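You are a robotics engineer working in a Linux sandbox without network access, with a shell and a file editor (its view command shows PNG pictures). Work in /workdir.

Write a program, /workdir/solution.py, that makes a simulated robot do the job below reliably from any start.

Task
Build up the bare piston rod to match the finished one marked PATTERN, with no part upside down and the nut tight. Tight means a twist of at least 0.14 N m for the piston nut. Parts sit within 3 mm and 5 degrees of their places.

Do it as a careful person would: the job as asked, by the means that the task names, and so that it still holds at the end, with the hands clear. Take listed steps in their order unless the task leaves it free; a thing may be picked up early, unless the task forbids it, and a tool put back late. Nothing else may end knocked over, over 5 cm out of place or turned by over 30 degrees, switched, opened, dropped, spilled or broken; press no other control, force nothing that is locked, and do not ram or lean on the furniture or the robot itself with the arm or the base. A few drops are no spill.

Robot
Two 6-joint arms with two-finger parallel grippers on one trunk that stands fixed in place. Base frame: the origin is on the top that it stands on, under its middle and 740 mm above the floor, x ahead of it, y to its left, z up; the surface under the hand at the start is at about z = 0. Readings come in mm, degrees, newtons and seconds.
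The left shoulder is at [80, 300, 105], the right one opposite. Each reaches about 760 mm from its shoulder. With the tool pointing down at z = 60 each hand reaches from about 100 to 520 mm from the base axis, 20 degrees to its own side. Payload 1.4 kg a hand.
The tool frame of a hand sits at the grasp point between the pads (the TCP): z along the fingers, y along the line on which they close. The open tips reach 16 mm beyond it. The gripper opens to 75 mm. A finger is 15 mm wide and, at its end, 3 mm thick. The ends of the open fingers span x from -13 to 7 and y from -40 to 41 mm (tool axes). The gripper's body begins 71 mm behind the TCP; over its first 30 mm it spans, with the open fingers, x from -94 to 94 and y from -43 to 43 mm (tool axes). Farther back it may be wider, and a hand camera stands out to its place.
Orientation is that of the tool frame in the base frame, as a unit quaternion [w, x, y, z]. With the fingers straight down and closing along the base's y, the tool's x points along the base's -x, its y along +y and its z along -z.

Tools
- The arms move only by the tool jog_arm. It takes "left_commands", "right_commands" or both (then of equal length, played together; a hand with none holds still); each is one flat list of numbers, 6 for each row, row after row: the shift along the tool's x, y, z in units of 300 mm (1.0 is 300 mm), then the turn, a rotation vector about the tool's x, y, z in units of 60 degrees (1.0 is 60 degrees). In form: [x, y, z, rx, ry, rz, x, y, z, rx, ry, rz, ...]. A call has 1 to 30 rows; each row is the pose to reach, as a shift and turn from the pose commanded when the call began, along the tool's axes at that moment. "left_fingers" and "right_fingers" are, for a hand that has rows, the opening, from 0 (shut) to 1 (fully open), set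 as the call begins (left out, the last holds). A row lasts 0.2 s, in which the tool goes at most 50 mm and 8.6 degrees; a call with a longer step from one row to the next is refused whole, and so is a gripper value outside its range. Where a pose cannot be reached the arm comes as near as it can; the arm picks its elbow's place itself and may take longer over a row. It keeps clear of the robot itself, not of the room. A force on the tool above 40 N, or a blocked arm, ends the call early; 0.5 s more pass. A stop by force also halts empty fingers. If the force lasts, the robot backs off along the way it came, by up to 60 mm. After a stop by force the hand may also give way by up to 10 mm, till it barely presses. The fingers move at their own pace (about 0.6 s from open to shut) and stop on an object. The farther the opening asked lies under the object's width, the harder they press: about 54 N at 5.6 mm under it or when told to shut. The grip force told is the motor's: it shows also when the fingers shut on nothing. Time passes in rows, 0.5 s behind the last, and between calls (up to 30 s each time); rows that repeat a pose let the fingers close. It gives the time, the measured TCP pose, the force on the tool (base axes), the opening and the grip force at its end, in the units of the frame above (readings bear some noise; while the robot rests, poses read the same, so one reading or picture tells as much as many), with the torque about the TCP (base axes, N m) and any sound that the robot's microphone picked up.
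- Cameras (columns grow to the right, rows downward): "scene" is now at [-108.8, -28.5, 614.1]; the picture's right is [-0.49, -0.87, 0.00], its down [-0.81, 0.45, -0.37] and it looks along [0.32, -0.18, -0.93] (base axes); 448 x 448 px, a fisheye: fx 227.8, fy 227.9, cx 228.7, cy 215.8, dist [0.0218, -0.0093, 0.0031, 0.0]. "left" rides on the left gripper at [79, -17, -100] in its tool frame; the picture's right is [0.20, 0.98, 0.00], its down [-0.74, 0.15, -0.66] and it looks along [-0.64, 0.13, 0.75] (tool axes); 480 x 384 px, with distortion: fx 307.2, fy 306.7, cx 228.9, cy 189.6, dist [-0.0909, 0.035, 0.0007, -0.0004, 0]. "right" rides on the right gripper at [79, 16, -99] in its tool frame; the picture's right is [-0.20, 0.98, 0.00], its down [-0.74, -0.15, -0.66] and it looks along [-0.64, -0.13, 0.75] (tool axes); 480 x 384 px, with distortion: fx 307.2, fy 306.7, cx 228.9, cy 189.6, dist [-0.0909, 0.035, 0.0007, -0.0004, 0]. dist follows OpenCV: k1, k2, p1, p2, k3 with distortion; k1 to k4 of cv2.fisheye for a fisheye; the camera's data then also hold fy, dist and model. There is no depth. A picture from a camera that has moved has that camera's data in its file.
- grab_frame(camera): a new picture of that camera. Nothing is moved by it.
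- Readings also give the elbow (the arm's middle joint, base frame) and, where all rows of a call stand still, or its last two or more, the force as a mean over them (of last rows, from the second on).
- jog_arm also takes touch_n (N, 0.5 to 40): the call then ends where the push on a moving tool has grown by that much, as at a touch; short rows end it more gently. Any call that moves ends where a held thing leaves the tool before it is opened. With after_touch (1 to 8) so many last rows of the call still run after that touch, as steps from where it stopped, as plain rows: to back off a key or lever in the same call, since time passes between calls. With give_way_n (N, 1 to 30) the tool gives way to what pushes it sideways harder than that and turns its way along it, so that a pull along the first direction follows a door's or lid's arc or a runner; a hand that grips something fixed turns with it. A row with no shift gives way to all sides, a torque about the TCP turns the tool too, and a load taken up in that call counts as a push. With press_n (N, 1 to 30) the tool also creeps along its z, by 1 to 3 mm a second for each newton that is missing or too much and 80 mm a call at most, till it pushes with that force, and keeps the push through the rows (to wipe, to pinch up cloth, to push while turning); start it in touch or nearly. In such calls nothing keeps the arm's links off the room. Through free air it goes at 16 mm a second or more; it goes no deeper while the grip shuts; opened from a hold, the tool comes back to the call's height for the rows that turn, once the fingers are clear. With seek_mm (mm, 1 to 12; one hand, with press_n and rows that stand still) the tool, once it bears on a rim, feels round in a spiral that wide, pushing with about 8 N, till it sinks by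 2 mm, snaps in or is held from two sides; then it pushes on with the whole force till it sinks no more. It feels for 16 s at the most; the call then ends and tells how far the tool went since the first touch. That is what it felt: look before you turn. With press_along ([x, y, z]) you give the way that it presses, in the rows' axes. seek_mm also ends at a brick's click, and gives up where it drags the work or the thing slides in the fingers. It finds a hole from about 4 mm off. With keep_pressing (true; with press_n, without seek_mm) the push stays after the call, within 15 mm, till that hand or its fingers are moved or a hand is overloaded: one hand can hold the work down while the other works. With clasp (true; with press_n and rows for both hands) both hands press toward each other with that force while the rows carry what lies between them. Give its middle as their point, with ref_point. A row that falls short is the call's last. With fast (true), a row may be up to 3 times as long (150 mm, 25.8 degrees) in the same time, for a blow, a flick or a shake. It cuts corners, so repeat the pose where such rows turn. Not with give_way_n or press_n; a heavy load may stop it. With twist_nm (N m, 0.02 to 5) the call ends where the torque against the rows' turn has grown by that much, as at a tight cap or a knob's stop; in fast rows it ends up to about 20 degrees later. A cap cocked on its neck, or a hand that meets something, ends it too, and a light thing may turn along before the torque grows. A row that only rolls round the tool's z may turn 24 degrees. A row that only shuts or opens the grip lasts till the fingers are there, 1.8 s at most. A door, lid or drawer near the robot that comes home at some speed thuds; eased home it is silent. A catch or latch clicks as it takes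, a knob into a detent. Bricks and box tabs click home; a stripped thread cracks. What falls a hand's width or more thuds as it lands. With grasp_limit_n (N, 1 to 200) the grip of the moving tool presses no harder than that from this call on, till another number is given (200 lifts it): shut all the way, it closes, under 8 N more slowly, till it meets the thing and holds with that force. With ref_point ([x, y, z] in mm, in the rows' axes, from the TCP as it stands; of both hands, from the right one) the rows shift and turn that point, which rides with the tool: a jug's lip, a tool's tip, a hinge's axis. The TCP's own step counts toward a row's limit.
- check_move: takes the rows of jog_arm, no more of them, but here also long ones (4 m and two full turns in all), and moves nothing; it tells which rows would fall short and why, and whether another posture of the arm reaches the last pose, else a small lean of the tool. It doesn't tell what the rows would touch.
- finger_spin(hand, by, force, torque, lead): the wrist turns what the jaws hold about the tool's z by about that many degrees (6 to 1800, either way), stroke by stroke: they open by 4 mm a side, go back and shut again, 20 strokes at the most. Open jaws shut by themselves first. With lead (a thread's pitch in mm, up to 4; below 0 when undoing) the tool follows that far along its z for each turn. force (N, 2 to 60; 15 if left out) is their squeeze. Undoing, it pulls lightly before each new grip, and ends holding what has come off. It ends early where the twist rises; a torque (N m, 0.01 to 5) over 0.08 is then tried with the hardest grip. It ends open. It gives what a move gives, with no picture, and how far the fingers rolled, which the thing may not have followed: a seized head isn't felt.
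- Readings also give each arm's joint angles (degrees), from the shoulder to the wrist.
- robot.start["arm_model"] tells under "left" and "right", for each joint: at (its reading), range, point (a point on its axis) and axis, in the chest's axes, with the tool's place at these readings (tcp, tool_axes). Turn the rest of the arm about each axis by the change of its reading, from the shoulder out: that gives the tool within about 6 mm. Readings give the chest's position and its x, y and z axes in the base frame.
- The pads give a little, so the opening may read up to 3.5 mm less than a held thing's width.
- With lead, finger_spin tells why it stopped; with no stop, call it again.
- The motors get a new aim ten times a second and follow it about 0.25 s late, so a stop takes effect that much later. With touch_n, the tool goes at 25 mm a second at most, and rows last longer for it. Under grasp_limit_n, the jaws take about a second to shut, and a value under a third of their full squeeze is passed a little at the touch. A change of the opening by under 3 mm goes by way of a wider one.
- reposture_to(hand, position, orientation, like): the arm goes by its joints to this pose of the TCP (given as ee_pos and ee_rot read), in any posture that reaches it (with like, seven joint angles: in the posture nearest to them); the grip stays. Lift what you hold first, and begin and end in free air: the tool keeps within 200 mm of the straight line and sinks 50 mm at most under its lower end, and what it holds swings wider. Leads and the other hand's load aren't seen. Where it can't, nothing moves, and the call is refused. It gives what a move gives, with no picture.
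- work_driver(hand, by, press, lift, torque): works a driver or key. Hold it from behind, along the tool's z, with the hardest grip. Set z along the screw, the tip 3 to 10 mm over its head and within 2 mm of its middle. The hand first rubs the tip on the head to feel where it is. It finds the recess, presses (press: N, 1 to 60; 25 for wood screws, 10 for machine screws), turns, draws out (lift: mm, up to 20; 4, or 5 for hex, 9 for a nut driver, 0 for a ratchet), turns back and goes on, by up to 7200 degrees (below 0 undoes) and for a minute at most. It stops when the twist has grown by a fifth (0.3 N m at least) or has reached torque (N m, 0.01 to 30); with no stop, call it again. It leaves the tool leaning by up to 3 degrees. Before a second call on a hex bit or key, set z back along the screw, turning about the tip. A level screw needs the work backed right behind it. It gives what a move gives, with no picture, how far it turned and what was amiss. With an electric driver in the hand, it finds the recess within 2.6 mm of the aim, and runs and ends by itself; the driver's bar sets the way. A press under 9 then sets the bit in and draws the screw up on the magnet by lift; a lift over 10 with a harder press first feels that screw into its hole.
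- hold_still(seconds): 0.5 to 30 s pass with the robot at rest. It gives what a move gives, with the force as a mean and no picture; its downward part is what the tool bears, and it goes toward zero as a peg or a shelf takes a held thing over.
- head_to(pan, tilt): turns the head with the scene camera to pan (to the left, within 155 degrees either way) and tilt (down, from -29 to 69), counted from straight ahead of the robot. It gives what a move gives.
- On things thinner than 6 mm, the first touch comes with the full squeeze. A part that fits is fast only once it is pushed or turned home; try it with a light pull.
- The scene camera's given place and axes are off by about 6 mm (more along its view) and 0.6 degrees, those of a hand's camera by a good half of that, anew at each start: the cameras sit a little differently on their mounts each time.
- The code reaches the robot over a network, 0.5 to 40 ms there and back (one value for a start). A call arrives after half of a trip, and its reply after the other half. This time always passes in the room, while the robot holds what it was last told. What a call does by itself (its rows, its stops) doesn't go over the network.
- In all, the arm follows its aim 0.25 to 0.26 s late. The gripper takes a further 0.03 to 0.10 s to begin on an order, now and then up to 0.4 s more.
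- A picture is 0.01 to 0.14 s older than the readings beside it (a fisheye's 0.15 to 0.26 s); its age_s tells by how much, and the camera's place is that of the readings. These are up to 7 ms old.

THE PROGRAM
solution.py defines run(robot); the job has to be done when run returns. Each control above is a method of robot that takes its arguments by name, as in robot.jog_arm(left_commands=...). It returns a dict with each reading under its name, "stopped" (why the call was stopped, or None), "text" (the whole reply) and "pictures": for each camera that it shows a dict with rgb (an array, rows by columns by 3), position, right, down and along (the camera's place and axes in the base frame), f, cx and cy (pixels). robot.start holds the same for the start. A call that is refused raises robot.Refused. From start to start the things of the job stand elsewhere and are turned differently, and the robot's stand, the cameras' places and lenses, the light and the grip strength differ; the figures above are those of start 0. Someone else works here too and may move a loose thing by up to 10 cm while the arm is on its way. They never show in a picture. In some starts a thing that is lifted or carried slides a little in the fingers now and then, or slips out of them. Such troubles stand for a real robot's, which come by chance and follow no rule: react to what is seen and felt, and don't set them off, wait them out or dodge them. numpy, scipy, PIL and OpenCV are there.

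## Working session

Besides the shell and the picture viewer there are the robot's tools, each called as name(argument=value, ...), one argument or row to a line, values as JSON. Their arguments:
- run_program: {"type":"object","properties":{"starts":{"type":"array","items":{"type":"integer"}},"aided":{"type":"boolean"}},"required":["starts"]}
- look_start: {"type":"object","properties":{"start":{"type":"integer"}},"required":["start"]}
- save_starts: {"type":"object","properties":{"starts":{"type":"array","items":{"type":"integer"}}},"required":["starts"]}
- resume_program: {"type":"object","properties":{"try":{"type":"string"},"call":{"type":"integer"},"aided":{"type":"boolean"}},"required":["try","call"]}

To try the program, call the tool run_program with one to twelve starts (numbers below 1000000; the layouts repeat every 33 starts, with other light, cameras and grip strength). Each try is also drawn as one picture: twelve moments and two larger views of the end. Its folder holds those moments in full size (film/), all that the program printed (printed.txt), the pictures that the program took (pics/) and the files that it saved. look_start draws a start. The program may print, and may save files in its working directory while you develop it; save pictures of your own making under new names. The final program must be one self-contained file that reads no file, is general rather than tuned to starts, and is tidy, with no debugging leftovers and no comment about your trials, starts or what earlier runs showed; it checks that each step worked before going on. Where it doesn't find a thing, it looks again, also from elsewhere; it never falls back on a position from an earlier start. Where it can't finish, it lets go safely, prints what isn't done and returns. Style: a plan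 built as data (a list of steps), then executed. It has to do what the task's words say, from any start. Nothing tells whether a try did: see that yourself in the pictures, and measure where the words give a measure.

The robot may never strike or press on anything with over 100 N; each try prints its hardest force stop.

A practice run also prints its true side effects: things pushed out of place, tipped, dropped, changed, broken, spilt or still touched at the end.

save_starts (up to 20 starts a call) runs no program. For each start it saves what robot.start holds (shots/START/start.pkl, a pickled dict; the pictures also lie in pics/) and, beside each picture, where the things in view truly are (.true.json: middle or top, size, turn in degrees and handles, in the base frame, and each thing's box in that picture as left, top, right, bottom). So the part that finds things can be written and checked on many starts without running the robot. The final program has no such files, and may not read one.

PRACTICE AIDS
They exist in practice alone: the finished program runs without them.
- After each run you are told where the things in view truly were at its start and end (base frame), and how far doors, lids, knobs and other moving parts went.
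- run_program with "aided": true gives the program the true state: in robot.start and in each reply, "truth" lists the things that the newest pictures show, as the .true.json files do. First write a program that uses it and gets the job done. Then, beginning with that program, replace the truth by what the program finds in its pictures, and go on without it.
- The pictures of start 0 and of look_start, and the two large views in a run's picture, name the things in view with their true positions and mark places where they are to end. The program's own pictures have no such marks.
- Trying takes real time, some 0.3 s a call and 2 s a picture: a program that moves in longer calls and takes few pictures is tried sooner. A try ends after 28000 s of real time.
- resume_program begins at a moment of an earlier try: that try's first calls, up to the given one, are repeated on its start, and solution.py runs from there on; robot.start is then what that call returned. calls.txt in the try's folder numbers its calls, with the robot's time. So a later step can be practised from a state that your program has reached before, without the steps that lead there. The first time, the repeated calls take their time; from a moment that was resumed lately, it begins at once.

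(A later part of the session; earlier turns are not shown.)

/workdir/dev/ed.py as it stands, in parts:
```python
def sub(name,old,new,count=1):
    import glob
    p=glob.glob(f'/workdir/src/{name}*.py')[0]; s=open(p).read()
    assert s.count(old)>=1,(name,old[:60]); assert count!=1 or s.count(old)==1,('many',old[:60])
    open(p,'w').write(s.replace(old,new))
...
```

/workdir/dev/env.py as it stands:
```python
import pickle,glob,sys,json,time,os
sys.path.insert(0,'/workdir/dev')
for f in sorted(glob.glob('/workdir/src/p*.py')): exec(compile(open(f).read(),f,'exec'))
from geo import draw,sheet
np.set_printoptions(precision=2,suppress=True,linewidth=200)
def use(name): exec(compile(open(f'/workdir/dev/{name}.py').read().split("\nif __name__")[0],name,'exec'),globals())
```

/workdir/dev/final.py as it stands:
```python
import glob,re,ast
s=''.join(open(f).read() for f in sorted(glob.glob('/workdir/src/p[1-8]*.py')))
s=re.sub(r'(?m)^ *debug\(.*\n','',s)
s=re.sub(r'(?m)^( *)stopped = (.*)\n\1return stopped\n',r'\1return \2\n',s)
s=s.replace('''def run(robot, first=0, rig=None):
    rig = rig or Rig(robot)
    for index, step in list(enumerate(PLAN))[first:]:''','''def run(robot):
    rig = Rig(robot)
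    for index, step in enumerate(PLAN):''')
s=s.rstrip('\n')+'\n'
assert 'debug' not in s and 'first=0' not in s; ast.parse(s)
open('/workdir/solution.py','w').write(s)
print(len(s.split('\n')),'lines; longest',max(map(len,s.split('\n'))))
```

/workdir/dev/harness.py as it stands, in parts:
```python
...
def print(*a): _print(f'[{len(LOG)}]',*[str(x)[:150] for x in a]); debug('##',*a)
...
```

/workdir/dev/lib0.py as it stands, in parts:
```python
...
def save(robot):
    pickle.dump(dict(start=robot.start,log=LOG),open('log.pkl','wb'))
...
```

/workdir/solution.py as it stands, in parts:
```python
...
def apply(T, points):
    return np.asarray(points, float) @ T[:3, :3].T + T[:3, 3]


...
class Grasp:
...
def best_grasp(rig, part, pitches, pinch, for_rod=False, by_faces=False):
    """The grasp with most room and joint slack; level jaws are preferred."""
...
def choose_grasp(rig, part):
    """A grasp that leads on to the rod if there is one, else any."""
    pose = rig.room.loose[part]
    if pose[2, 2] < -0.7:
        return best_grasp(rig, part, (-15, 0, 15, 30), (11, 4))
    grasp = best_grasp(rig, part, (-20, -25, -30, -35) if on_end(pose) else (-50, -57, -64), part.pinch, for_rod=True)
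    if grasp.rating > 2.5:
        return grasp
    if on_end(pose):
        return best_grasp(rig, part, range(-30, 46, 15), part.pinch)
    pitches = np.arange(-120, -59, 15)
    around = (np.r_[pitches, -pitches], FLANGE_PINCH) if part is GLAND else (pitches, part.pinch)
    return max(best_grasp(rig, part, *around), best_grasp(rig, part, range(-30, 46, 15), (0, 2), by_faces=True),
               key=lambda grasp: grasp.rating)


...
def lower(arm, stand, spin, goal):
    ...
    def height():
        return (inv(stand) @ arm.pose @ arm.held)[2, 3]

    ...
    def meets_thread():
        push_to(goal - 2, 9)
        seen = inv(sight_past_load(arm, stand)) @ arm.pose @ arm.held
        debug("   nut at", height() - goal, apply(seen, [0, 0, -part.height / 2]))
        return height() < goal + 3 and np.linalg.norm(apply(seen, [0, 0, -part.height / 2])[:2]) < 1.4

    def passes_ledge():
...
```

```bash
cd /workdir; cat dev/t61.py; cat dev/ed.py; cat dev/sab3.py; cat src/p2c_parts.py
```

```text
exec(open('/workdir/dev/fake.py').read())
def debug(*a): pass
from multiprocessing import Pool
def one(k):
    rng=np.random.default_rng(k); rig=fake(k); out=[]
    starts=dict(rig.room.loose); rod=rig.room.stand[:3,3]
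    for i,part in enumerate(PARTS):
        if part not in starts: continue
        rig.room.seated=list(PARTS[:i]); rig.room.loose={p:T for p,T in starts.items() if p in PARTS[i+1:]}
        for _ in range(12):
            t=rng.choice([0,rng.random()]); p=starts[part][:3,3]*(1-t)+rod*t+rng.normal(size=3)*(25+60*(t>0)); p[2]=0
            rig.room.loose.pop(part,None)
            if rig.room.free_around(p+[0,0,5])[0]<part.radius: continue
            yaw=rng.uniform(0,360)
            lying=rng.random()<.7
            rig.room.loose[part]=shift(*p)@turn('z',yaw)@(part.on_side if lying else part.on_end[rng.integers(len(part.on_end))])
            fr=rig.room.free_around(p+[0,0,5],(part,))[0]-part.radius
            g=choose_grasp(rig,part); out.append((k,part.name,lying,p[:2].round().tolist(),round(yaw),round(fr),round(g.rating,1),g.for_rod,rig.room.loose[part]))
    return out
if __name__=='__main__':
    with Pool() as P: R=sum(P.map(one,range(33)),[])
    pickle.dump(R,open('/workdir/dev/t61.pkl','wb'))
    for p in PARTS:
        for l in (True,False):
            r=[x for x in R if x[1]==p.name and x[2]==l]; print(p.name,'lying' if l else 'on end',len(r),'no grasp',sum(x[6]<=0 for x in r),'of those with >25 free',sum(x[6]<=0 and x[5]>25 for x in r))
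def sub(name,old,new,count=1):
    import glob
    p=glob.glob(f'/workdir/src/{name}*.py')[0]; s=open(p).read()
    assert s.count(old)>=1,(name,old[:60]); assert count!=1 or s.count(old)==1,('many',old[:60])
    open(p,'w').write(s.replace(old,new))
def swap(name,head,new):
    """replace the def/class starting with head (up to the next def at the same indent)"""
    import glob,re
    p=glob.glob(f'/workdir/src/{name}*.py')[0]; s=open(p).read(); i=s.index(head); ind=len(head)-len(head.lstrip())
    m=re.search(r'\n\n\n\S' if ind==0 else r'\n\n {0,%d}\S'%ind,s[i:]); j=i+m.start() if m else len(s.rstrip('\n'))
    open(p,'w').write(s[:i]+new.strip('\n')+s[j:])
FORCE={}
_choose=choose_grasp
def choose_grasp(rig,part):
    global ROLLS
    mode=FORCE.get(part) if sys._getframe(1).f_code.co_name=='pick_up' and not on_end(rig.room.loose[part]) else None
    if sys._getframe(1).f_code.co_name=='pick_up' and FORCE.pop(('end',part),0):
        g=best_grasp(rig,part,(45,),part.pinch)
        if g.rating>1: return g
    if mode is None: return _choose(rig,part)
    FORCE[part]=None
    rng=np.random.default_rng(len(LOG)); keep=ROLLS
    for p in rng.permutation(np.arange(-30,46,15)):
        g=best_grasp(rig,part,(p,),(0,2),by_faces=True)
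        if g.rating>2: return g
    return _choose(rig,part)
def lay_down(rig,part):
    arm=fetch(rig,part); n=3000; rng=np.random.default_rng(int(abs(rig.room.stand[0,3])*1000)+len(LOG))
    side=shift(z=np.hypot(part.radius,part.height/2)+1)@turn('y',rng.uniform(72,82,n))
    places=shift(rng.uniform(100,470,n),rng.uniform(-400,400,n))@turn('z',rng.uniform(0,360,n))@side@turn('z',180*rng.integers(0,2,n))
    goals=places@inv(arm.held); goals=shift(z=(6-tip_height(goals,opening_for(part))).clip(0))@goals
    rating=arm.comfort(shift(z=[-3,30,LIFT])@goals[:,None],opening_for(part),('table',))
    ok=(rating>3)&(rig.room.free_around(places[:,:3,3])>part.radius+20)&(goals[:,2,2]<-.2)
    if not ok.any(): debug('no place to lay'); return
    k=np.flatnonzero(ok)[0]; place,goal=places[k],goals[k]
    arm.other.park(); arm.travel(shift(z=LIFT)@goal); arm.glide(goal); let_go(arm,opening_for(part)); arm.glide(raised(goal,LIFT))
    rig.call('hold_still',seconds=2); arm.look()
    rig.room.last_seen[part]=place[:3,3]+np.r_[rng.normal(size=2)*30,0]; FORCE[part]=1
    debug('laid',part.name,place[:3,3],tr(rig,part))
_main=run
def run(robot):
    rig=Rig(robot)
    for step in PLAN[:5]: assert carry_out(rig,step)
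    k=int(abs(rig.room.stand[1,3])*997)%3
    for i,part in enumerate(PARTS):
        if i in ((0,1,2,4),(0,1,3),(1,2,4))[k]: carry_out(rig,Step('lay',lay_down,(part,),4))
        elif i: FORCE['end',part]=1
        if not carry_out(rig,PLAN[5+i]): return
    print('mounted all')
run=guarded(run)
# ------------------------------------------------------------------- the parts

def on_end(pose):
    return abs(pose[2, 2]) > 0.7


class Part:
    """A part with a bore. Its frame lies in its middle, with z up as it sits on the rod."""

    def __init__(self, name, steps, bore, mouth, foot, pinch, flats=False, lines=(), chamfer=0.4):
        """`steps` are (radius, height) from below; `foot` is the height of its lower face on the rod."""
        self.name, self.flats, self.pinch, self.chamfer = name, flats, pinch, chamfer
        self.height = sum(height for _, height in steps)
        self.radius = max(radius for radius, _ in steps)
        self.width = 2 * steps[-1][0] * (np.cos(np.pi / 6) if flats else 1)
        self.hole = (bore + mouth) / 2
        self.seat = foot + self.height / 2
        self.ledge = SHOULDER if bore > 10 else THREAD_FOOT if bore > 6.5 else ROD_TOP
        levels = np.cumsum([0] + [height for _, height in steps]) - self.height / 2
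        self.steps = [(radius, z0, z1) for (radius, _), z0, z1 in zip(steps, levels, levels[1:])]
        self.shape = self.added_to(Shape(1.2 if flats else 2), 0).bored(bore, mouth, self.height / 2)
        for radius, z in lines:
            self.shape.circle(radius, z)
        self.spins = turn("z", [0, 20, -20] if flats else [0])
        self.on_end = [shift(z=self.height / 2) @ turn("x", flip) for flip in (0, 180)[:len(steps)]]
        tilted = turn("y", 90 + np.degrees(np.arctan2(steps[0][0] - steps[-1][0], steps[-1][1])))
        self.on_side = shift(z=-apply(tilted, [self.width / 2, 0, self.height / 2])[2]) @ tilted @ turn("z", 30 * flats)

    def added_to(self, shape, z):
        for index, (radius, z0, z1) in enumerate(self.steps):
            if self.flats:
                shape.prism(polygon(radius - self.chamfer, 6), z + z0, z + z1)
            else:
                shape.cylinder(radius, z + z0, z + z1, (index == 0, True), chamfer=self.chamfer)
        return shape

    def table_under(self, pose):
        """The table's height, as it follows from the pose in which the part is seen."""
        return pose[2, 3] - (self.on_end[0] if on_end(pose) else self.on_side)[2, 3]

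    def block(self, pose):
        lean = np.hypot(*pose[:2, 2])
        half = lean * self.height / 2 * (lean > 0.3)
        along = shift(*pose[:3, 3]) @ turn("z", heading(pose[:, [2]]))
        return block(along, half=(half, 0), radius=self.radius, z=(0, 2 * pose[2, 3]))

    def balls(self):
        """Balls that cover the part, in its own frame."""
        size = min(6.0, self.height / 2)
        rim = polygon(self.radius - size * 0.8, 4 + int(self.radius / 4))
        return np.array([(x, y, z, size * 1.2) for x, y in rim for z in {size - self.height / 2, self.height / 2 - size}])


GLAND = Part("gland", [(27, 14), (23, 22)], 10.2, 11.6, foot=52, pinch=(15, 3), lines=[(14, -18), (23, 4.6), (23, 8.7)])
TUBE = Part("stop tube", [(17, 30)], 10.4, 10.4, foot=88, pinch=(6.5, 2), chamfer=0)
PISTON = Part("piston", [(23, 26)], 6.8, 8.0, foot=142, pinch=(7, 2), lines=[(23.3, z) for z in (-9, -6, -3, 3, 6, 9)])
RING = Part("cushion ring", [(13, 12)], 6.8, 7.4, foot=168, pinch=(5, 10))
NUT = Part("nut", [(10.95, 18)], 6.0, 6.7, foot=180, pinch=(6, 7), flats=True)
PARTS = (GLAND, TUBE, PISTON, RING, NUT)


def sightings(view):
    """Where a picture seems to show parts standing on the table: (score, part, top's middle), best first."""
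    corners = view.at_height(np.array([[0, 0], [0, 1], [1, 0], [1, 1]]) * view.size, 0)[:, :2]
    low, high = np.array([(-120, -720), (680, 520)])
    if not view.fisheye:
        low, high = np.maximum(low, corners.min(0) - 40), np.minimum(high, corners.max(0) + 40)
    found = []
    for part in PARTS if np.all(high - low > 80) else ():
        table = TableMap(view, part.height, low, high)
        radius = part.radius * (0.94 if part.flats else 1)
        hole = table.roundness([table.light], part.hole + 1.5 * (part is GLAND))
        if part is RING:
            face = table.mean(table.grey * (table.light < 0.3), lambda x, y: np.abs(np.hypot(x, y) - 10) < 2, radius)
            score = np.cbrt(table.roundness([table.light, table.grey], radius, 2) * hole ** 2) * np.clip(1.5 - face / 0.3, 0, 1)
        else:
            score = np.sqrt(np.max([table.roundness([-table.grey], r) for r in {radius, part.width / 2}], 0) * hole)
        for cell in np.argwhere((score == cv2.dilate(score, np.ones((11, 11)))) & (score > 0.42)):
            found.append((float(score[tuple(cell)]), part, np.r_[table.low + table.step * cell, part.height]))
    return sorted(found, key=lambda sighting: -sighting[0])


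def fit_on_table(view, part, starts):
    return max((fit_edges([view], part.shape, start, (5, 5, 2, 0.4, 0.4, 15), (3, 2, 1.5, 1.5)) for start in starts),
               key=lambda fit: fit.quality)


def standing(view, part, top):
    """The best fit of a part that stands on the table with its top about there."""
    return fit_on_table(view, part, [shift(*top[:2]) @ stance @ spin for stance in part.on_end for spin in part.spins])


def slid_to_edges(view, part, pose, reach):
    """A pose on the table, shifted so that the part's outline lies best on the picture's edges; with the score."""
    offset, score = best_shift(view, *outline_in(view, part.shape, pose)[1:], reach)
    return score, shift(*view.at_height(view.project(pose[:3, 3]) + offset, pose[2, 3])[0] - pose[:3, 3]) @ pose


def refit(view, part, pose):
    """The best fit of a part near this pose. As a hand's camera has it, the table may lie some mm higher or lower."""
    level = shift(z=-part.table_under(pose)) @ pose
    yaws = (0,) if on_end(pose) and not part.flats else (0, 12, -12)
    return fit_on_table(view, part, [slid_to_edges(view, part, shift(z=z) @ about(level[:3, 3], turn("z", yaw)) @ level, 32)[1]
                                     for z in (0, -4, 4, 8) for yaw in yaws])


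def paleness(view, part, pose):
    """How much greyer the top of a lying part is than the table around it; the brass ring is not."""
    ridge = apply(pose, np.outer(np.linspace(-0.3, 0.3, 7) * part.height, UP)) + pose[2, 3] * UP
    around = pose[:3, 3] * [1, 1, 0] + np.c_[polygon(1.5 * part.radius + 10, 16), np.zeros(16)]
    top, table = (np.log(sample(view.rgb, view.project(points)[None])[0] + 8.0) for points in (ridge, around))
    if part is RING or on_end(pose) or top.mean() < np.median(table) - 0.6:
        return 0.0
    return np.median(table @ [1, 0, -1]) - np.mean(top @ [1, 0, -1])


def find_tumbled(view, part, allowed):
    """A part's pose, on its side or on end, anywhere in the picture where allowed(point) holds; or None."""
    pixels = np.array(list(itertools.product(*(np.arange(45, size - 30, 65) for size in view.size))))
    stances = [turn("z", yaw) @ part.on_side for yaw in range(0, 180 * len(part.on_end), 12)]
    stances += [stance @ spin for stance in part.on_end for spin in part.spins]
    candidates = [slid_to_edges(view, part, shift(*spot[:2]) @ stance, 36)
                  for spot in view.at_height(pixels[view.shows(pixels)], part.radius)
                  if np.linalg.norm(spot - view.pose[:3, 3]) < 360 for stance in stances]
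    poses = (pose for _, pose in sorted(candidates, key=lambda candidate: -candidate[0]) if allowed(pose[:3, 3]))
    fits = [fit_on_table(view, part, [pose]) for pose in itertools.islice(poses, 20)]
    fits += [refit(view, part, fit.pose) for fit in sorted(fits, key=lambda fit: -fit.support)[:3]]
    fits = [fit for fit in fits if fit.seen > 0.8 and fit.quality > 0.45 and allowed(fit.pose[:3, 3])
            and max(closure(view, part.shape, fit.pose), paleness(view, part, fit.pose)) > 0.3]
    debug("tumbled", part.name, [(round(fit.quality, 2), round(fit.support), fit.pose[:3, 3].round().tolist()) for fit in sorted(fits, key=lambda f: -f.support)[:2]])
    return max(fits, key=lambda fit: fit.support).pose if fits else None
```

```bash
cd /workdir; cp -r src dev/src_v5; python - <<'E'
import sys; sys.path.insert(0,'dev')
from ed import *
sub('p6',"return best_grasp(rig, part, range(-30, 46, 15), part.pinch)","return best_grasp(rig, part, range(-30, 31, 15), part.pinch)")
sub('p7',"""        return height() < goal + 3 and np.linalg.norm(apply(seen, [0, 0, -part.height / 2])[:2]) < 1.4
""","""        off_centre = np.linalg.norm(apply(seen, [0, 0, -part.height / 2])[:2])
        return height() < goal + 3 and off_centre < (4 if height() < goal + 0.7 else 1.4)
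""")
E
python dev/final.py; python dev/lint.py; wc solution.py; cp solution.py dev/final_v2.py
```

```text
1831 lines; longest 130
unused def run
unused name quality 335
unused name covariance 338
unused name SPREAD 1049
unused name FLOOR 1050
unused name action 1787
undefined set()
 1830 10900 87167 solution.py
```

run_program(
  starts=[112,113,114,115,116,117,118,119,120,121,122,123],
)

```text
start 112: the program ran to its end; ended at 673 s after 454 calls; force stops 0; side effects: none; picture: runs/026_start112/film.png
truly, at the start (base frame, mm): cylinder gland middle [406.0, 90.0, 18.0], turned -97.0 degrees; stop tube middle [366.0, -281.0, 15.0], turned 149.0 degrees; banded piston middle [428.0, -137.0, 13.0], turned -52.0 degrees; cushion ring middle [207.0, -4.0, 6.0], turned 6.0 degrees; piston nut middle [344.0, 28.0, 9.0], turned -18.0 degrees
truly, at the end (base frame, mm): cylinder gland middle [330.0, -75.0, 70.0], turned -85.0 degrees; stop tube middle [330.0, -75.0, 103.0], turned 161.0 degrees; banded piston middle [330.0, -75.0, 155.0], turned -52.0 degrees; cushion ring middle [330.0, -75.0, 174.0], turned 126.0 degrees; piston nut middle [330.0, -75.0, 189.0], turned 68.0 degrees
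put the nut on the rod: the nut does not go onto the rod
Done.

start 113: the program ran to its end; ended at 702 s after 398 calls; force stops 0; side effects: none; picture: runs/026_start113/film.png
truly, at the start (base frame, mm): cylinder gland middle [136.0, 84.0, 18.0], turned -115.0 degrees; stop tube middle [330.0, -352.0, 15.0], turned 173.0 degrees; banded piston middle [330.0, -188.0, 13.0], turned 171.0 degrees; cushion ring middle [217.0, 222.0, 6.0], turned 167.0 degrees; piston nut middle [184.0, -72.0, 9.0], turned 130.0 degrees
truly, at the end (base frame, mm): cylinder gland middle [280.0, -25.0, 70.0], turned -96.0 degrees; stop tube middle [280.0, -25.0, 103.0], turned -129.0 degrees; banded piston middle [280.0, -25.0, 155.0], turned -169.0 degrees; cushion ring middle [280.0, -25.0, 174.0], turned 49.0 degrees; piston nut middle [280.0, -25.0, 189.0], turned -178.0 degrees
put the gland on the rod: the gland is not where it was
put the stop tube on the rod: the right arm was stopped on its way: stopped in row 11 (right hand): the held thing left the tool; the commanded pose is now the measured one
put the cushion ring on the rod: the left arm was stopped on its way: stopped in row 10 (left hand): the held thing left the tool; the commanded pose is now the measured one
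Done.

start 114: the program ran to its end; ended at 561 s after 300 calls; force stops 0; side effects: none; picture: runs/026_start114/film.png
truly, at the start (base frame, mm): cylinder gland middle [250.0, 69.0, 18.0], turned -94.0 degrees; stop tube middle [202.0, -85.0, 15.0], turned 7.0 degrees; banded piston middle [509.0, -159.0, 13.0], turned 37.0 degrees; cushion ring middle [353.0, -24.0, 6.0], turned -10.0 degrees; piston nut middle [249.0, -254.0, 9.0], turned -154.0 degrees
truly, at the end (base frame, mm): cylinder gland middle [330.0, -125.0, 70.0], turned -34.0 degrees; stop tube middle [330.0, -125.0, 103.0], turned 114.0 degrees; banded piston middle [330.0, -125.0, 155.0], turned 31.0 degrees; cushion ring middle [330.0, -125.0, 174.0], turned 94.0 degrees; piston nut middle [280.0, -177.0, 9.0], turned 132.0 degrees
put the stop tube on the rod: the stop tube is not where it was
put the stop tube on the rod: the stop tube is not where it was
put the nut on the rod: the right arm was stopped on its way: stopped in row 24 (right hand): the held thing left the tool; the commanded pose is now the measured one
put the nut on the rod: no hand gets at the nut
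put the nut on the rod: no hand gets at the nut
put the nut on the rod: no hand gets at the nut
put the nut on the rod: no hand gets at the nut
put the nut on the rod: no hand gets at the nut
put the nut on the rod: no hand gets at the nut
put the nut on the rod: no hand gets at the nut
put the nut on the rod: the nut is not where it was
put the nut on the rod: no hand gets at the nut
put the nut on the rod: no hand gets at the nut
put the nut on the rod: the nut is not where it was
put the nut on the rod: no hand gets at the nut
put the nut on the rod: no hand gets at the nut
put the nut on the rod: no hand gets at the nut
Not done: put the nut on the rod; screw the nut tight; compare the rod with the PATTERN

start 115: the program ran to its end; ended at 950 s after 591 calls; force stops 0; side effects: none; picture: runs/026_start115/film.png
truly, at the start (base frame, mm): 
truly, at the end (base frame, mm): cylinder gland middle [230.0, -75.0, 70.0], turned 133.0 degrees; stop tube middle [230.0, -75.0, 103.0], turned -46.0 degrees; banded piston middle [230.0, -75.0, 155.0], turned 99.0 degrees; cushion ring middle [230.0, -75.0, 174.0], turned 84.0 degrees; piston nut middle [230.0, -75.0, 189.0], turned -110.0 degrees
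put the gland on the rod: the right arm was stopped on its way: stopped in row 21 (right hand): the held thing left the tool; the commanded pose is now the measured one
put the gland on the rod: the left arm was stopped: stopped in row 13 (left hand): the held thing left the tool; the commanded pose is now the measured one
put the gland on the rod: the gland had stuck on the rod
put the stop tube on the rod: the right arm was stopped on its way: stopped in row 17 (right hand): the held thing left the tool; the commanded pose is now the measured one
put the nut on the rod: the nut is not where it was
put the nut on the rod: the right arm was stopped on its way: stopped in row 16 (right hand): the held thing left the tool; the commanded pose is now the measured one
Done.

start 116: the program ran to its end; ended at 634 s after 350 calls; force stops 0; side effects: none; picture: runs/026_start116/film.png
truly, at the start (base frame, mm): 
truly, at the end (base frame, mm): cylinder gland middle [330.0, 25.0, 70.0], turned 173.0 degrees; stop tube middle [330.0, 25.0, 103.0], turned 93.0 degrees; banded piston middle [330.0, 25.0, 155.0], turned -68.0 degrees; cushion ring middle [330.0, 25.0, 174.0], turned 95.0 degrees; piston nut middle [330.0, 25.0, 189.0], turned -63.0 degrees
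Done.

start 117: the program ran to its end; ended at 875 s after 545 calls; force stops 0; side effects: none; picture: runs/026_start117/film.png
truly, at the start (base frame, mm): cylinder gland middle [246.0, 2.0, 18.0], turned -92.0 degrees; stop tube middle [158.0, -523.0, 15.0], turned -110.0 degrees; banded piston middle [143.0, -128.0, 13.0], turned -169.0 degrees; cushion ring middle [360.0, -100.0, 6.0], turned -148.0 degrees
truly, at the end (base frame, mm): cylinder gland middle [280.0, -175.0, 70.0], turned -71.0 degrees; stop tube middle [280.0, -175.0, 103.0], turned -11.0 degrees; banded piston middle [280.0, -175.0, 155.0], turned -121.0 degrees; cushion ring middle [280.0, -175.0, 174.0], turned -119.0 degrees; piston nut middle [280.0, -175.0, 189.0], turned -106.0 degrees
put the gland on the rod: the gland is not where it was
put the gland on the rod: the right arm was stopped: stopped in row 13 (right hand): the held thing left the tool; the commanded pose is now the measured one
put the gland on the rod: the right arm was stopped on its way: stopped in row 11 (right hand): the held thing left the tool; the commanded pose is now the measured one
put the stop tube on the rod: the right arm was stopped: stopped in row 10 (right hand): the held thing left the tool; the commanded pose is now the measured one
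Done.

start 118: the program ran to its end; ended at 687 s after 430 calls; force stops 0; side effects: none; picture: runs/026_start118/film.png
truly, at the start (base frame, mm): cylinder gland middle [291.0, 24.0, 18.0], turned -97.0 degrees; stop tube middle [429.0, -157.0, 15.0], turned 64.0 degrees; banded piston middle [359.0, -482.0, 13.0], turned -132.0 degrees; cushion ring middle [172.0, -47.0, 6.0], turned 21.0 degrees; piston nut middle [265.0, -273.0, 9.0], turned -33.0 degrees
truly, at the end (base frame, mm): cylinder gland middle [280.0, -175.0, 70.0], turned 10.0 degrees; stop tube middle [280.0, -175.0, 103.0], turned -44.0 degrees; banded piston middle [280.0, -175.0, 155.0], turned -54.0 degrees; cushion ring middle [280.0, -175.0, 174.0], turned -166.0 degrees; piston nut middle [280.0, -175.0, 189.0], turned -134.0 degrees
Done.

start 119: the program ran to its end; ended at 693 s after 466 calls; force stops 0; side effects: none; picture: runs/026_start119/film.png
truly, at the start (base frame, mm): cylinder gland middle [300.0, 69.0, 18.0], turned -68.0 degrees; stop tube middle [230.0, -168.0, 15.0], turned 65.0 degrees; banded piston middle [126.0, 18.0, 13.0], turned 134.0 degrees; cushion ring middle [399.0, 62.0, 6.0], turned -13.0 degrees; piston nut middle [366.0, -282.0, 9.0], turned 135.0 degrees
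truly, at the end (base frame, mm): cylinder gland middle [230.0, -25.0, 70.0], turned -152.0 degrees; stop tube middle [230.0, -25.0, 103.0], turned 93.0 degrees; banded piston middle [230.0, -25.0, 155.0], turned -107.0 degrees; cushion ring middle [230.0, -25.0, 174.0], turned -12.0 degrees; piston nut middle [230.0, -25.0, 189.0], turned -169.0 degrees
put the gland on the rod: the right arm was stopped on its way: stopped in row 19 (right hand): the held thing left the tool; the commanded pose is now the measured one
Done.

start 120: the program ran to its end; ended at 688 s after 445 calls; force stops 0; side effects: none; picture: runs/026_start120/film.png
truly, at the start (base frame, mm): cylinder gland middle [142.0, 9.0, 18.0], turned -123.0 degrees; stop tube middle [332.0, -28.0, 15.0], turned 56.0 degrees; banded piston middle [219.0, -473.0, 13.0], turned 18.0 degrees; cushion ring middle [343.0, -202.0, 6.0], turned -149.0 degrees; piston nut middle [167.0, -106.0, 9.0], turned -69.0 degrees
truly, at the end (base frame, mm): cylinder gland middle [280.0, -125.0, 70.0], turned 87.0 degrees; stop tube middle [280.0, -125.0, 103.0], turned 79.0 degrees; banded piston middle [280.0, -125.0, 155.0], turned 111.0 degrees; cushion ring middle [280.0, -125.0, 174.0], turned 70.0 degrees; piston nut middle [280.0, -125.0, 189.0], turned -60.0 degrees
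put the gland on the rod: the left arm was stopped on its way: stopped in row 18 (left hand): the held thing left the tool; the commanded pose is now the measured one
Done.

start 121: the program ran to its end; ended at 645 s after 375 calls; force stops 0; side effects: none; picture: runs/026_start121/film.png
truly, at the start (base frame, mm): 
truly, at the end (base frame, mm): cylinder gland middle [330.0, 25.0, 70.0], turned -100.0 degrees; stop tube middle [330.0, 25.0, 103.0], turned 6.0 degrees; banded piston middle [330.0, 25.0, 155.0], turned 96.0 degrees; cushion ring middle [330.0, 25.0, 174.0], turned -44.0 degrees; piston nut middle [330.0, 25.0, 189.0], turned -2.0 degrees
put the stop tube on the rod: the stop tube is not where it was
put the stop tube on the rod: the stop tube is not where it was
put the nut on the rod: the nut does not go onto the rod
Done.

start 122: the program ran to its end; ended at 696 s after 414 calls; force stops 0; side effects: none; picture: runs/026_start122/film.png
truly, at the start (base frame, mm): cylinder gland middle [121.0, 166.0, 18.0], turned -18.0 degrees; stop tube middle [285.0, 139.0, 15.0], turned 26.0 degrees; banded piston middle [392.0, 68.0, 13.0], turned -23.0 degrees; cushion ring middle [197.0, -53.0, 6.0], turned -12.0 degrees; piston nut middle [418.0, -275.0, 9.0], turned -169.0 degrees
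truly, at the end (base frame, mm): cylinder gland middle [287.0, 39.0, 70.0], turned -33.0 degrees; stop tube middle [287.0, 39.0, 103.0], turned 10.0 degrees; banded piston middle [286.0, 39.0, 155.0], turned 85.0 degrees; cushion ring middle [286.0, 39.0, 174.0], turned -23.0 degrees; piston nut middle [286.0, 39.0, 189.0], turned -7.0 degrees
put the gland on the rod: the gland is not where it was
put the gland on the rod: the gland is not where it was
put the gland on the rod: the left arm was stopped: stopped in row 12 (left hand): the held thing left the tool; the commanded pose is now the measured one
put the nut on the rod: the nut does not go onto the rod
Done.

start 123: the program ran to its end; ended at 666 s after 439 calls; force stops 0; side effects: none; picture: runs/026_start123/film.png
truly, at the start (base frame, mm): cylinder gland middle [190.0, 172.0, 18.0], turned -63.0 degrees; stop tube middle [178.0, -86.0, 15.0], turned 106.0 degrees; banded piston middle [374.0, -29.0, 13.0], turned -18.0 degrees; cushion ring middle [227.0, 84.0, 6.0], turned -21.0 degrees; piston nut middle [77.0, 63.0, 9.0], turned -159.0 degrees
truly, at the end (base frame, mm): cylinder gland middle [280.0, 25.0, 70.0], turned -93.0 degrees; stop tube middle [280.0, 25.0, 103.0], turned 98.0 degrees; banded piston middle [280.0, 25.0, 155.0], turned -134.0 degrees; piston nut middle [280.0, 25.0, 189.0], turned 3.0 degrees
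Done.
```

```bash
cd /workdir; ls runs/026_start114 runs/026_start114/pics | head -30; ls runs/026_start114/pics | tail -20; cat runs/026_start114/printed.txt; cat dev/fake.py; cmp solution.py dev/final_v2.py
```

```text
runs/026_start114:
calls.txt
film
film.png
pics
printed.txt
solution.py

runs/026_start114/pics:
000_left.json
000_left.png
000_right.json
000_right.png
000_scene.json
000_scene.png
002_scene.json
002_scene.png
006_left.json
006_left.png
009_left.json
009_left.png
013_left.json
013_left.png
016_left.json
016_left.png
018_left.json
018_left.png
021_left.json
021_left.png
024_left.json
311_right.json
311_right.png
314_scene.json
314_scene.png
316_right.json
316_right.png
318_right.json
318_right.png
322_scene.json
322_scene.png
324_right.json
324_right.png
327_scene.json
327_scene.png
329_right.json
329_right.png
332_scene.json
332_scene.png
334_right.json
334_right.png
put the stop tube on the rod: the stop tube is not where it was
put the stop tube on the rod: the stop tube is not where it was
put the nut on the rod: the right arm was stopped on its way: stopped in row 24 (right hand): the held thing left the tool; the commanded pose is now the measured one
put the nut on the rod: no hand gets at the nut
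put the nut on the rod: no hand gets at the nut
put the nut on the rod: no hand gets at the nut
put the nut on the rod: no hand gets at the nut
put the nut on the rod: no hand gets at the nut
put the nut on the rod: no hand gets at the nut
put the nut on the rod: no hand gets at the nut
put the nut on the rod: the nut is not where it was
put the nut on the rod: no hand gets at the nut
put the nut on the rod: no hand gets at the nut
put the nut on the rod: the nut is not where it was
put the nut on the rod: no hand gets at the nut
put the nut on the rod: no hand gets at the nut
put the nut on the rod: no hand gets at the nut
Not done: put the nut on the rod; screw the nut tight; compare the rod with the PATTERN
exec(open('/workdir/dev/env.py').read())
N={'stage chamber':None,'cylinder gland':GLAND,'stop tube':TUBE,'banded piston':PISTON,'cushion ring':RING,'piston nut':NUT}
STANDS=pickle.load(open('/workdir/dev/stands.pkl','rb'))
class FR: pass
def fake(k):
    r=FR(); r.start=pickle.load(open(f'/workdir/shots/{k}/start.pkl','rb')); rig=Rig(r); rig.room=Room(*STANDS[k])
    for f in glob.glob(f'/workdir/shots/{k}/pics/*.true.json'):
        for t in json.load(open(f)).get('things',[]):
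            p=N[t['name']]; rig.room.loose[p]=shift(*t['centre'])@turn('z',t['yaw']+30)@turn('x',t['tilt'])
    return rig
```

View /workdir/runs/026_start114/film.png

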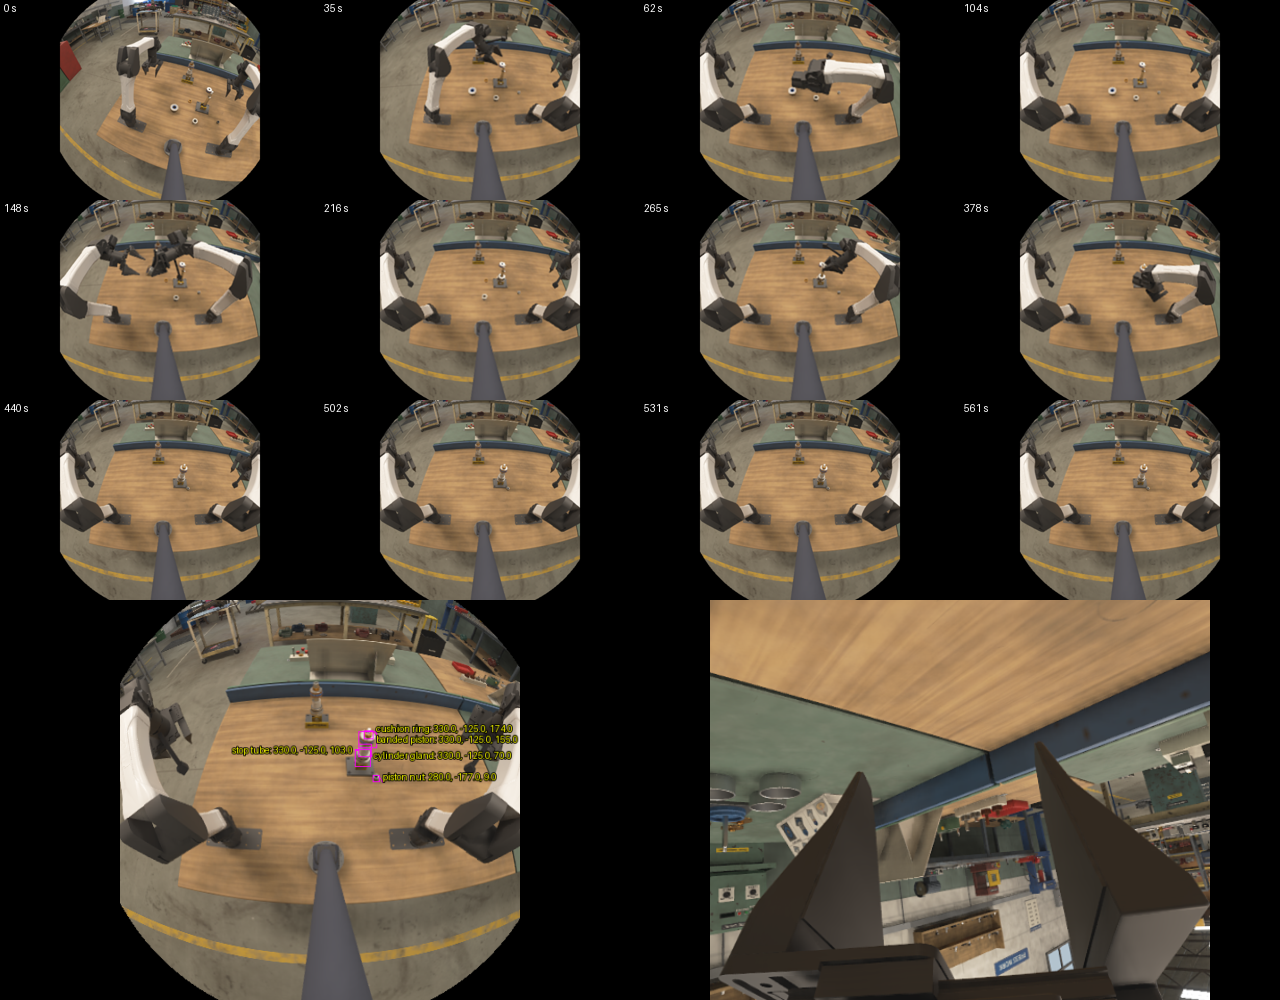

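```bash
cd /workdir; ls runs/026_start114/pics/*right.png | tail -22; python - <<'E'
from PIL import Image
import glob
fs=sorted(glob.glob('runs/026_start114/pics/*right.png'))[-20:]
fs=fs[1::3][:6]
print(fs)
W=Image.new('RGB',(480*3,384*2))
for i,f in enumerate(fs): W.paste(Image.open(f),(480*(i%3),384*(i//3)))
W.save('dev/m.png')
E
cat src/p3_arm.py; sed -n 1,85p src/p2b_stand.py
```

```text
runs/026_start114/pics/231_right.png
runs/026_start114/pics/243_right.png
runs/026_start114/pics/246_right.png
runs/026_start114/pics/249_right.png
runs/026_start114/pics/251_right.png
runs/026_start114/pics/254_right.png
runs/026_start114/pics/263_right.png
runs/026_start114/pics/268_right.png
runs/026_start114/pics/273_right.png
runs/026_start114/pics/278_right.png
runs/026_start114/pics/283_right.png
runs/026_start114/pics/288_right.png
runs/026_start114/pics/293_right.png
runs/026_start114/pics/298_right.png
runs/026_start114/pics/300_right.png
runs/026_start114/pics/306_right.png
runs/026_start114/pics/311_right.png
runs/026_start114/pics/316_right.png
runs/026_start114/pics/318_right.png
runs/026_start114/pics/324_right.png
runs/026_start114/pics/329_right.png
runs/026_start114/pics/334_right.png
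['runs/026_start114/pics/249_right.png', 'runs/026_start114/pics/263_right.png', 'runs/026_start114/pics/278_right.png', 'runs/026_start114/pics/293_right.png', 'runs/026_start114/pics/306_right.png', 'runs/026_start114/pics/318_right.png']
# ---------------------------------------------------------------- kinematics

UPPER_ARM, FOREARM, WRIST, ELBOW_BEND = 264.0, 252.2, 74.0, 13.77
WRIST_TO_TCP = (44.0, 0.0, 166.4)
FULL_OPENING = 75.0
FINGER_HULL = np.array([(1, 0, 18), (-6, 0, 18), (1, 3, 18), (-6, 3, 18), (5, 25, -52), (7, 25, -64), (7, 0, -60),
                        (-95, 0, -70), (-95, 15, -70)], float)
RACK_HULL = np.array(list(itertools.product((-100, 9), (-65, 65), (-70, -85))), float)
BASE_RANGE, LEAST_ELBOW, LEAST_REACH = (-80.0, 95.0), 30.0, 50.0
UPPER_BALLS, LINK_BALLS, BULKY_BALLS = 5, 16, 60
SOFTNESS = np.array([0, 0.02, 0.02, 0.2, 0.42, 1.07])


def link_frames(sign, q):
    """Upper arm, forearm, wrist and tool for joint angles (..., 6); sign is 1 on the left."""
    q = np.moveaxis(np.asarray(q, float), -1, 0)
    upper = shift(60, 300 * sign, 105) @ turn("z", -sign * q[0]) @ shift(x=20) @ turn("y", q[1])
    fore = upper @ shift(z=UPPER_ARM) @ turn("y", q[2] - ELBOW_BEND)
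    wrist = fore @ shift(z=FOREARM) @ turn("y", q[3] + ELBOW_BEND) @ shift(z=WRIST)
    tool = wrist @ turn("x", -sign * (q[4] - 90)) @ turn("z", -sign * q[5]) @ shift(*WRIST_TO_TCP)
    return upper, fore, wrist, tool


def joint_angles(sign, T):
    """The inverse of link_frames' tool pose; NaN where it is too far."""
    w = T[..., :3, 3] - T[..., :3, :3] @ WRIST_TO_TCP - [60, 300 * sign, 105]
    base = np.arctan2(w[..., 1], w[..., 0])
    R = turn("z", -np.degrees(base)) @ T
    lean = (np.arctan2(R[..., 0, 2], R[..., 2, 2]) + 0.8) % (2 * np.pi) - 0.8
    out = np.hypot(w[..., 0], w[..., 1]) - 20 - WRIST * np.sin(lean)
    high = w[..., 2] - WRIST * np.cos(lean)
    cos = (out ** 2 + high ** 2 - UPPER_ARM ** 2 - FOREARM ** 2) / (2 * UPPER_ARM * FOREARM)
    bend = np.arccos(np.where(np.abs(cos) < 1, cos, np.nan))
    shoulder = np.arctan2(out, high) - np.arctan2(FOREARM * np.sin(bend), UPPER_ARM + FOREARM * np.cos(bend))
    q = np.stack([-sign * base, shoulder, bend, lean - shoulder - bend,
                  sign * np.arcsin(np.clip(R[..., 1, 2], -1, 1)), -sign * np.arctan2(R[..., 1, 0], R[..., 1, 1])], -1)
    return np.degrees(q) + [0, 0, ELBOW_BEND, -ELBOW_BEND, 90, 0]


def wrist_reach(q):
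    """How far the wrist stands out from the axis of the first joint."""
    slopes = np.radians(np.cumsum(q[..., 1:4], -1) - [0, ELBOW_BEND, 0])
    return 20 + np.sin(slopes) @ [UPPER_ARM, FOREARM, WRIST]


def sag(sign, q):
    """The degrees by which the hand's weight bends each joint."""
    heights = (link_frames(sign, q[..., None, :] + np.eye(7, 6))[3] @ [-26, -2 * sign, -94, 1])[..., 2]
    return SOFTNESS * (heights[..., 6:] - heights[..., :6])


def hand_balls(sign, gap):
    """Balls (x, y, z, radius) that cover a hand, in its tool frame; those of the fingers' ends come last."""
    balls = [(x, y, -77, 14) for x in (-7, -27, -47, -67, -87) for y in (-44, -22, 0, 22, 44)]
    balls += [(-44, 0, z, 32) for z in (-105, -140, -175)] + [(-90, 0, -97, 16)]
    balls += [(x, -sign * x / 5, -124 + x / 10, 9) for x in (0, 20, 40, 60)] + [(83, -17 * sign, -111, 21)]
    finger = [(-64, 8, -52, 11), (-44, 7, -40, 11), (-26, 8, -40, 12), (-6, 9, -42, 13), (-22, 4, -20, 10),
              (-5, 5, -22, 11), (-6, 3, -6, 9), (-2, 2, 4, 6), (0, 1, 12, 4)]
    return np.array(balls + [(x, s * (gap / 2 + y), z, r) for x, y, z, r in finger for s in (-1, 1)], float)


def arm_balls(sign, q, gap, load=()):
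    """Centres (..., n, 3) and radii of the balls on an arm; those of the upper arm first, those of the hand last."""
    upper = [(0, 0, z, 40) for z in (50, 100, 150, 200)] + [(0, 0, UPPER_ARM, 58)]
    fore = [(x, 0, z, 38) for x in (-53, 0) for z in (60, 110, 160)] + [(x, 0, 205, 38) for x in (-35, 0)] + [(0, 0, FOREARM, 42)]
    wrist = [(-72, 0, 5, 42), (-30, 0, -35, 36)]
    hand = np.vstack([hand_balls(sign, gap), np.reshape(load, (-1, 4))])
    groups = [np.array(g, float) for g in (upper, fore, wrist, hand)]
    centres = [g[:, :3] @ np.swapaxes(T[..., :3, :3], -1, -2) + T[..., None, :3, 3]
               for g, T in zip(groups, link_frames(sign, q))]
    return np.concatenate(centres, -2), np.concatenate([g[:, 3] for g in groups])


# ------------------------------------------------------------------ the stands

SHOULDER, THREAD_FOOT, ROD_TOP = 142.0, 178.0, 194.0


def plate_shape(step):
    shape = Shape(step).box(-40, 40, -50, 50, 0, 9.5)
    for x, y in itertools.product((-31, 31), (-41, 41)):
        shape.circle(5, 9.5, x, y)
    return shape


def stand_shape(step, seated=()):
    shape = plate_shape(step).box(-19, -9, -20, 20, 9.5, 41.7).box(9, 19, -20, 20, 9.5, 41.7)
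    shape.solid([(-9, -15), (9, -15), (9, 15), (-9, 15)], 11, 43).solid([(-24, -7), (24, -7), (24, 7), (-24, 7)], 19, 33)
    shape.cylinder(14.8, 43.8, 51.1).cylinder(9.9, 51.1, 140).cylinder(6.5, 140, THREAD_FOOT, (False, False))
    for part in seated:
        part.added_to(shape, part.seat)
    shape.step = step / 3
    return shape.cylinder(5.6, THREAD_FOOT, ROD_TOP, (False, True), chamfer=0.5)


class TableMap:
    """A picture laid flat at some height, as colours relative to the table's wood."""

    def __init__(self, view, z, low=(-120, -660), high=(760, 600), step=2.0):
        self.low, self.step = np.array(low, float), step
        x, y = np.meshgrid(*(np.arange(a, b, step) for a, b in zip(low, high)), indexing="ij")
        pixels = view.project(np.dstack([x, y, np.full_like(x, z)]))
        self.shown = view.shows(pixels)
        r, g, b = cv2.split(np.log(sample(view.rgb, pixels).astype(np.float32) + 8))
        layers = np.dstack([(r + g + b) / 3, r - b, g - b])
        wood = self.shown & (r - b > 0.35) & (r - g > 0.1)
        typical = np.median(layers[wood], 0) if wood.any() else np.array([4.8, 0.7, 0.4])
        self.light = layers[..., 0] - typical[0]
        self.grey = np.clip(1 - layers[..., 1] / typical[1], -1, 1) * self.shown
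        self.yellow = np.clip((layers[..., 2] - typical[2] - 0.2) / 0.3, 0, 1) * self.shown

    def mean(self, layer, region, size):
        """The mean of a layer around each cell, over the offsets where region(x, y) holds."""
        offsets = np.arange(-round(size / self.step), round(size / self.step) + 1) * self.step
        kernel = region(*np.meshgrid(offsets, offsets, indexing="ij")).astype(np.float32)
        return cv2.filter2D(layer.astype(np.float32), -1, kernel / kernel.sum())

    def roundness(self, layers, radius, order=1):
        """How well a circle around each cell follows a rise outward in the layers (order 2: a rise or a fall)."""
        offsets = np.arange(-round((radius + 4) / self.step), round((radius + 4) / self.step) + 1) * self.step
        spoke = offsets[:, None] + 1j * offsets
        kernel = np.exp(-((abs(spoke) - radius) / 1.5) ** 2)
        kernel = kernel / kernel.sum() * np.exp(1j * order * np.angle(spoke))
        slopes = [np.gradient(cv2.GaussianBlur(np.float32(layer), (0, 0), 0.7), self.step) for layer in layers]
        slopes = np.array([(gx + 1j * gy) ** order for gx, gy in slopes])
        votes = slopes.sum(0) / (abs(slopes).sum(0) + (0.02 if order == 1 else 0.015 ** 2)) * self.shown
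        return sum(cv2.filter2D(np.float32(f(votes)), -1, np.float32(f(kernel))) for f in (np.real, np.imag)).clip(0)

    def peak(self, score):
        cell = np.unravel_index(score.argmax(), score.shape)
        return float(score[cell]), self.low + self.step * np.array(cell)


def patch(yaw, x0, x1, half_width):
    c, s = np.cos(np.radians(yaw)), np.sin(np.radians(yaw))
    return lambda x, y: (c * x + s * y >= x0) & (c * x + s * y <= x1) & (np.abs(c * y - s * x) <= half_width)


def find_stands(view):
    """Rough poses of the bare stand and of the one with the yellow PATTERN sign."""
    floor, raised = TableMap(view, 10, step=3.0), TableMap(view, 26, step=3.0)
    grey = np.clip(floor.grey, 0, 0.7) / 0.7
    bare, marked = [], []
    for yaw in range(-84, 90, 6):
        plate, core, rim = patch(yaw, -37, 37, 47), patch(yaw, -26, 40, 26), patch(yaw, -54, 54, 64)
        margin = patch(yaw, -43, 43, 53)
        inside = floor.mean(grey * (floor.light < 0.1), lambda x, y: plate(x, y) & ~core(x, y), 70)
        outside = floor.mean(grey, lambda x, y: rim(x, y) & ~margin(x, y), 90)
        clevis = raised.mean(raised.yellow, patch(yaw, -22, 22, 20), 35)
        sign = raised.mean(raised.yellow, patch(yaw, -58, -36, 46), 80)
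        bare.append((*floor.peak((inside - outside) * np.minimum(clevis / 0.15, 1) - sign), yaw))
        marked.append((*floor.peak(sign * np.minimum(inside / 0.2, 1) + 0.3 * (inside - outside)), yaw))
    found = [max(candidates, key=lambda c: c[0]) for candidates in (bare, marked)]
    if min(score for score, _, _ in found) < 0.45:
        raise Trouble("the two stands are not both in view")
    return [shift(*place) @ turn("z", yaw) for _, place, yaw in found]
```

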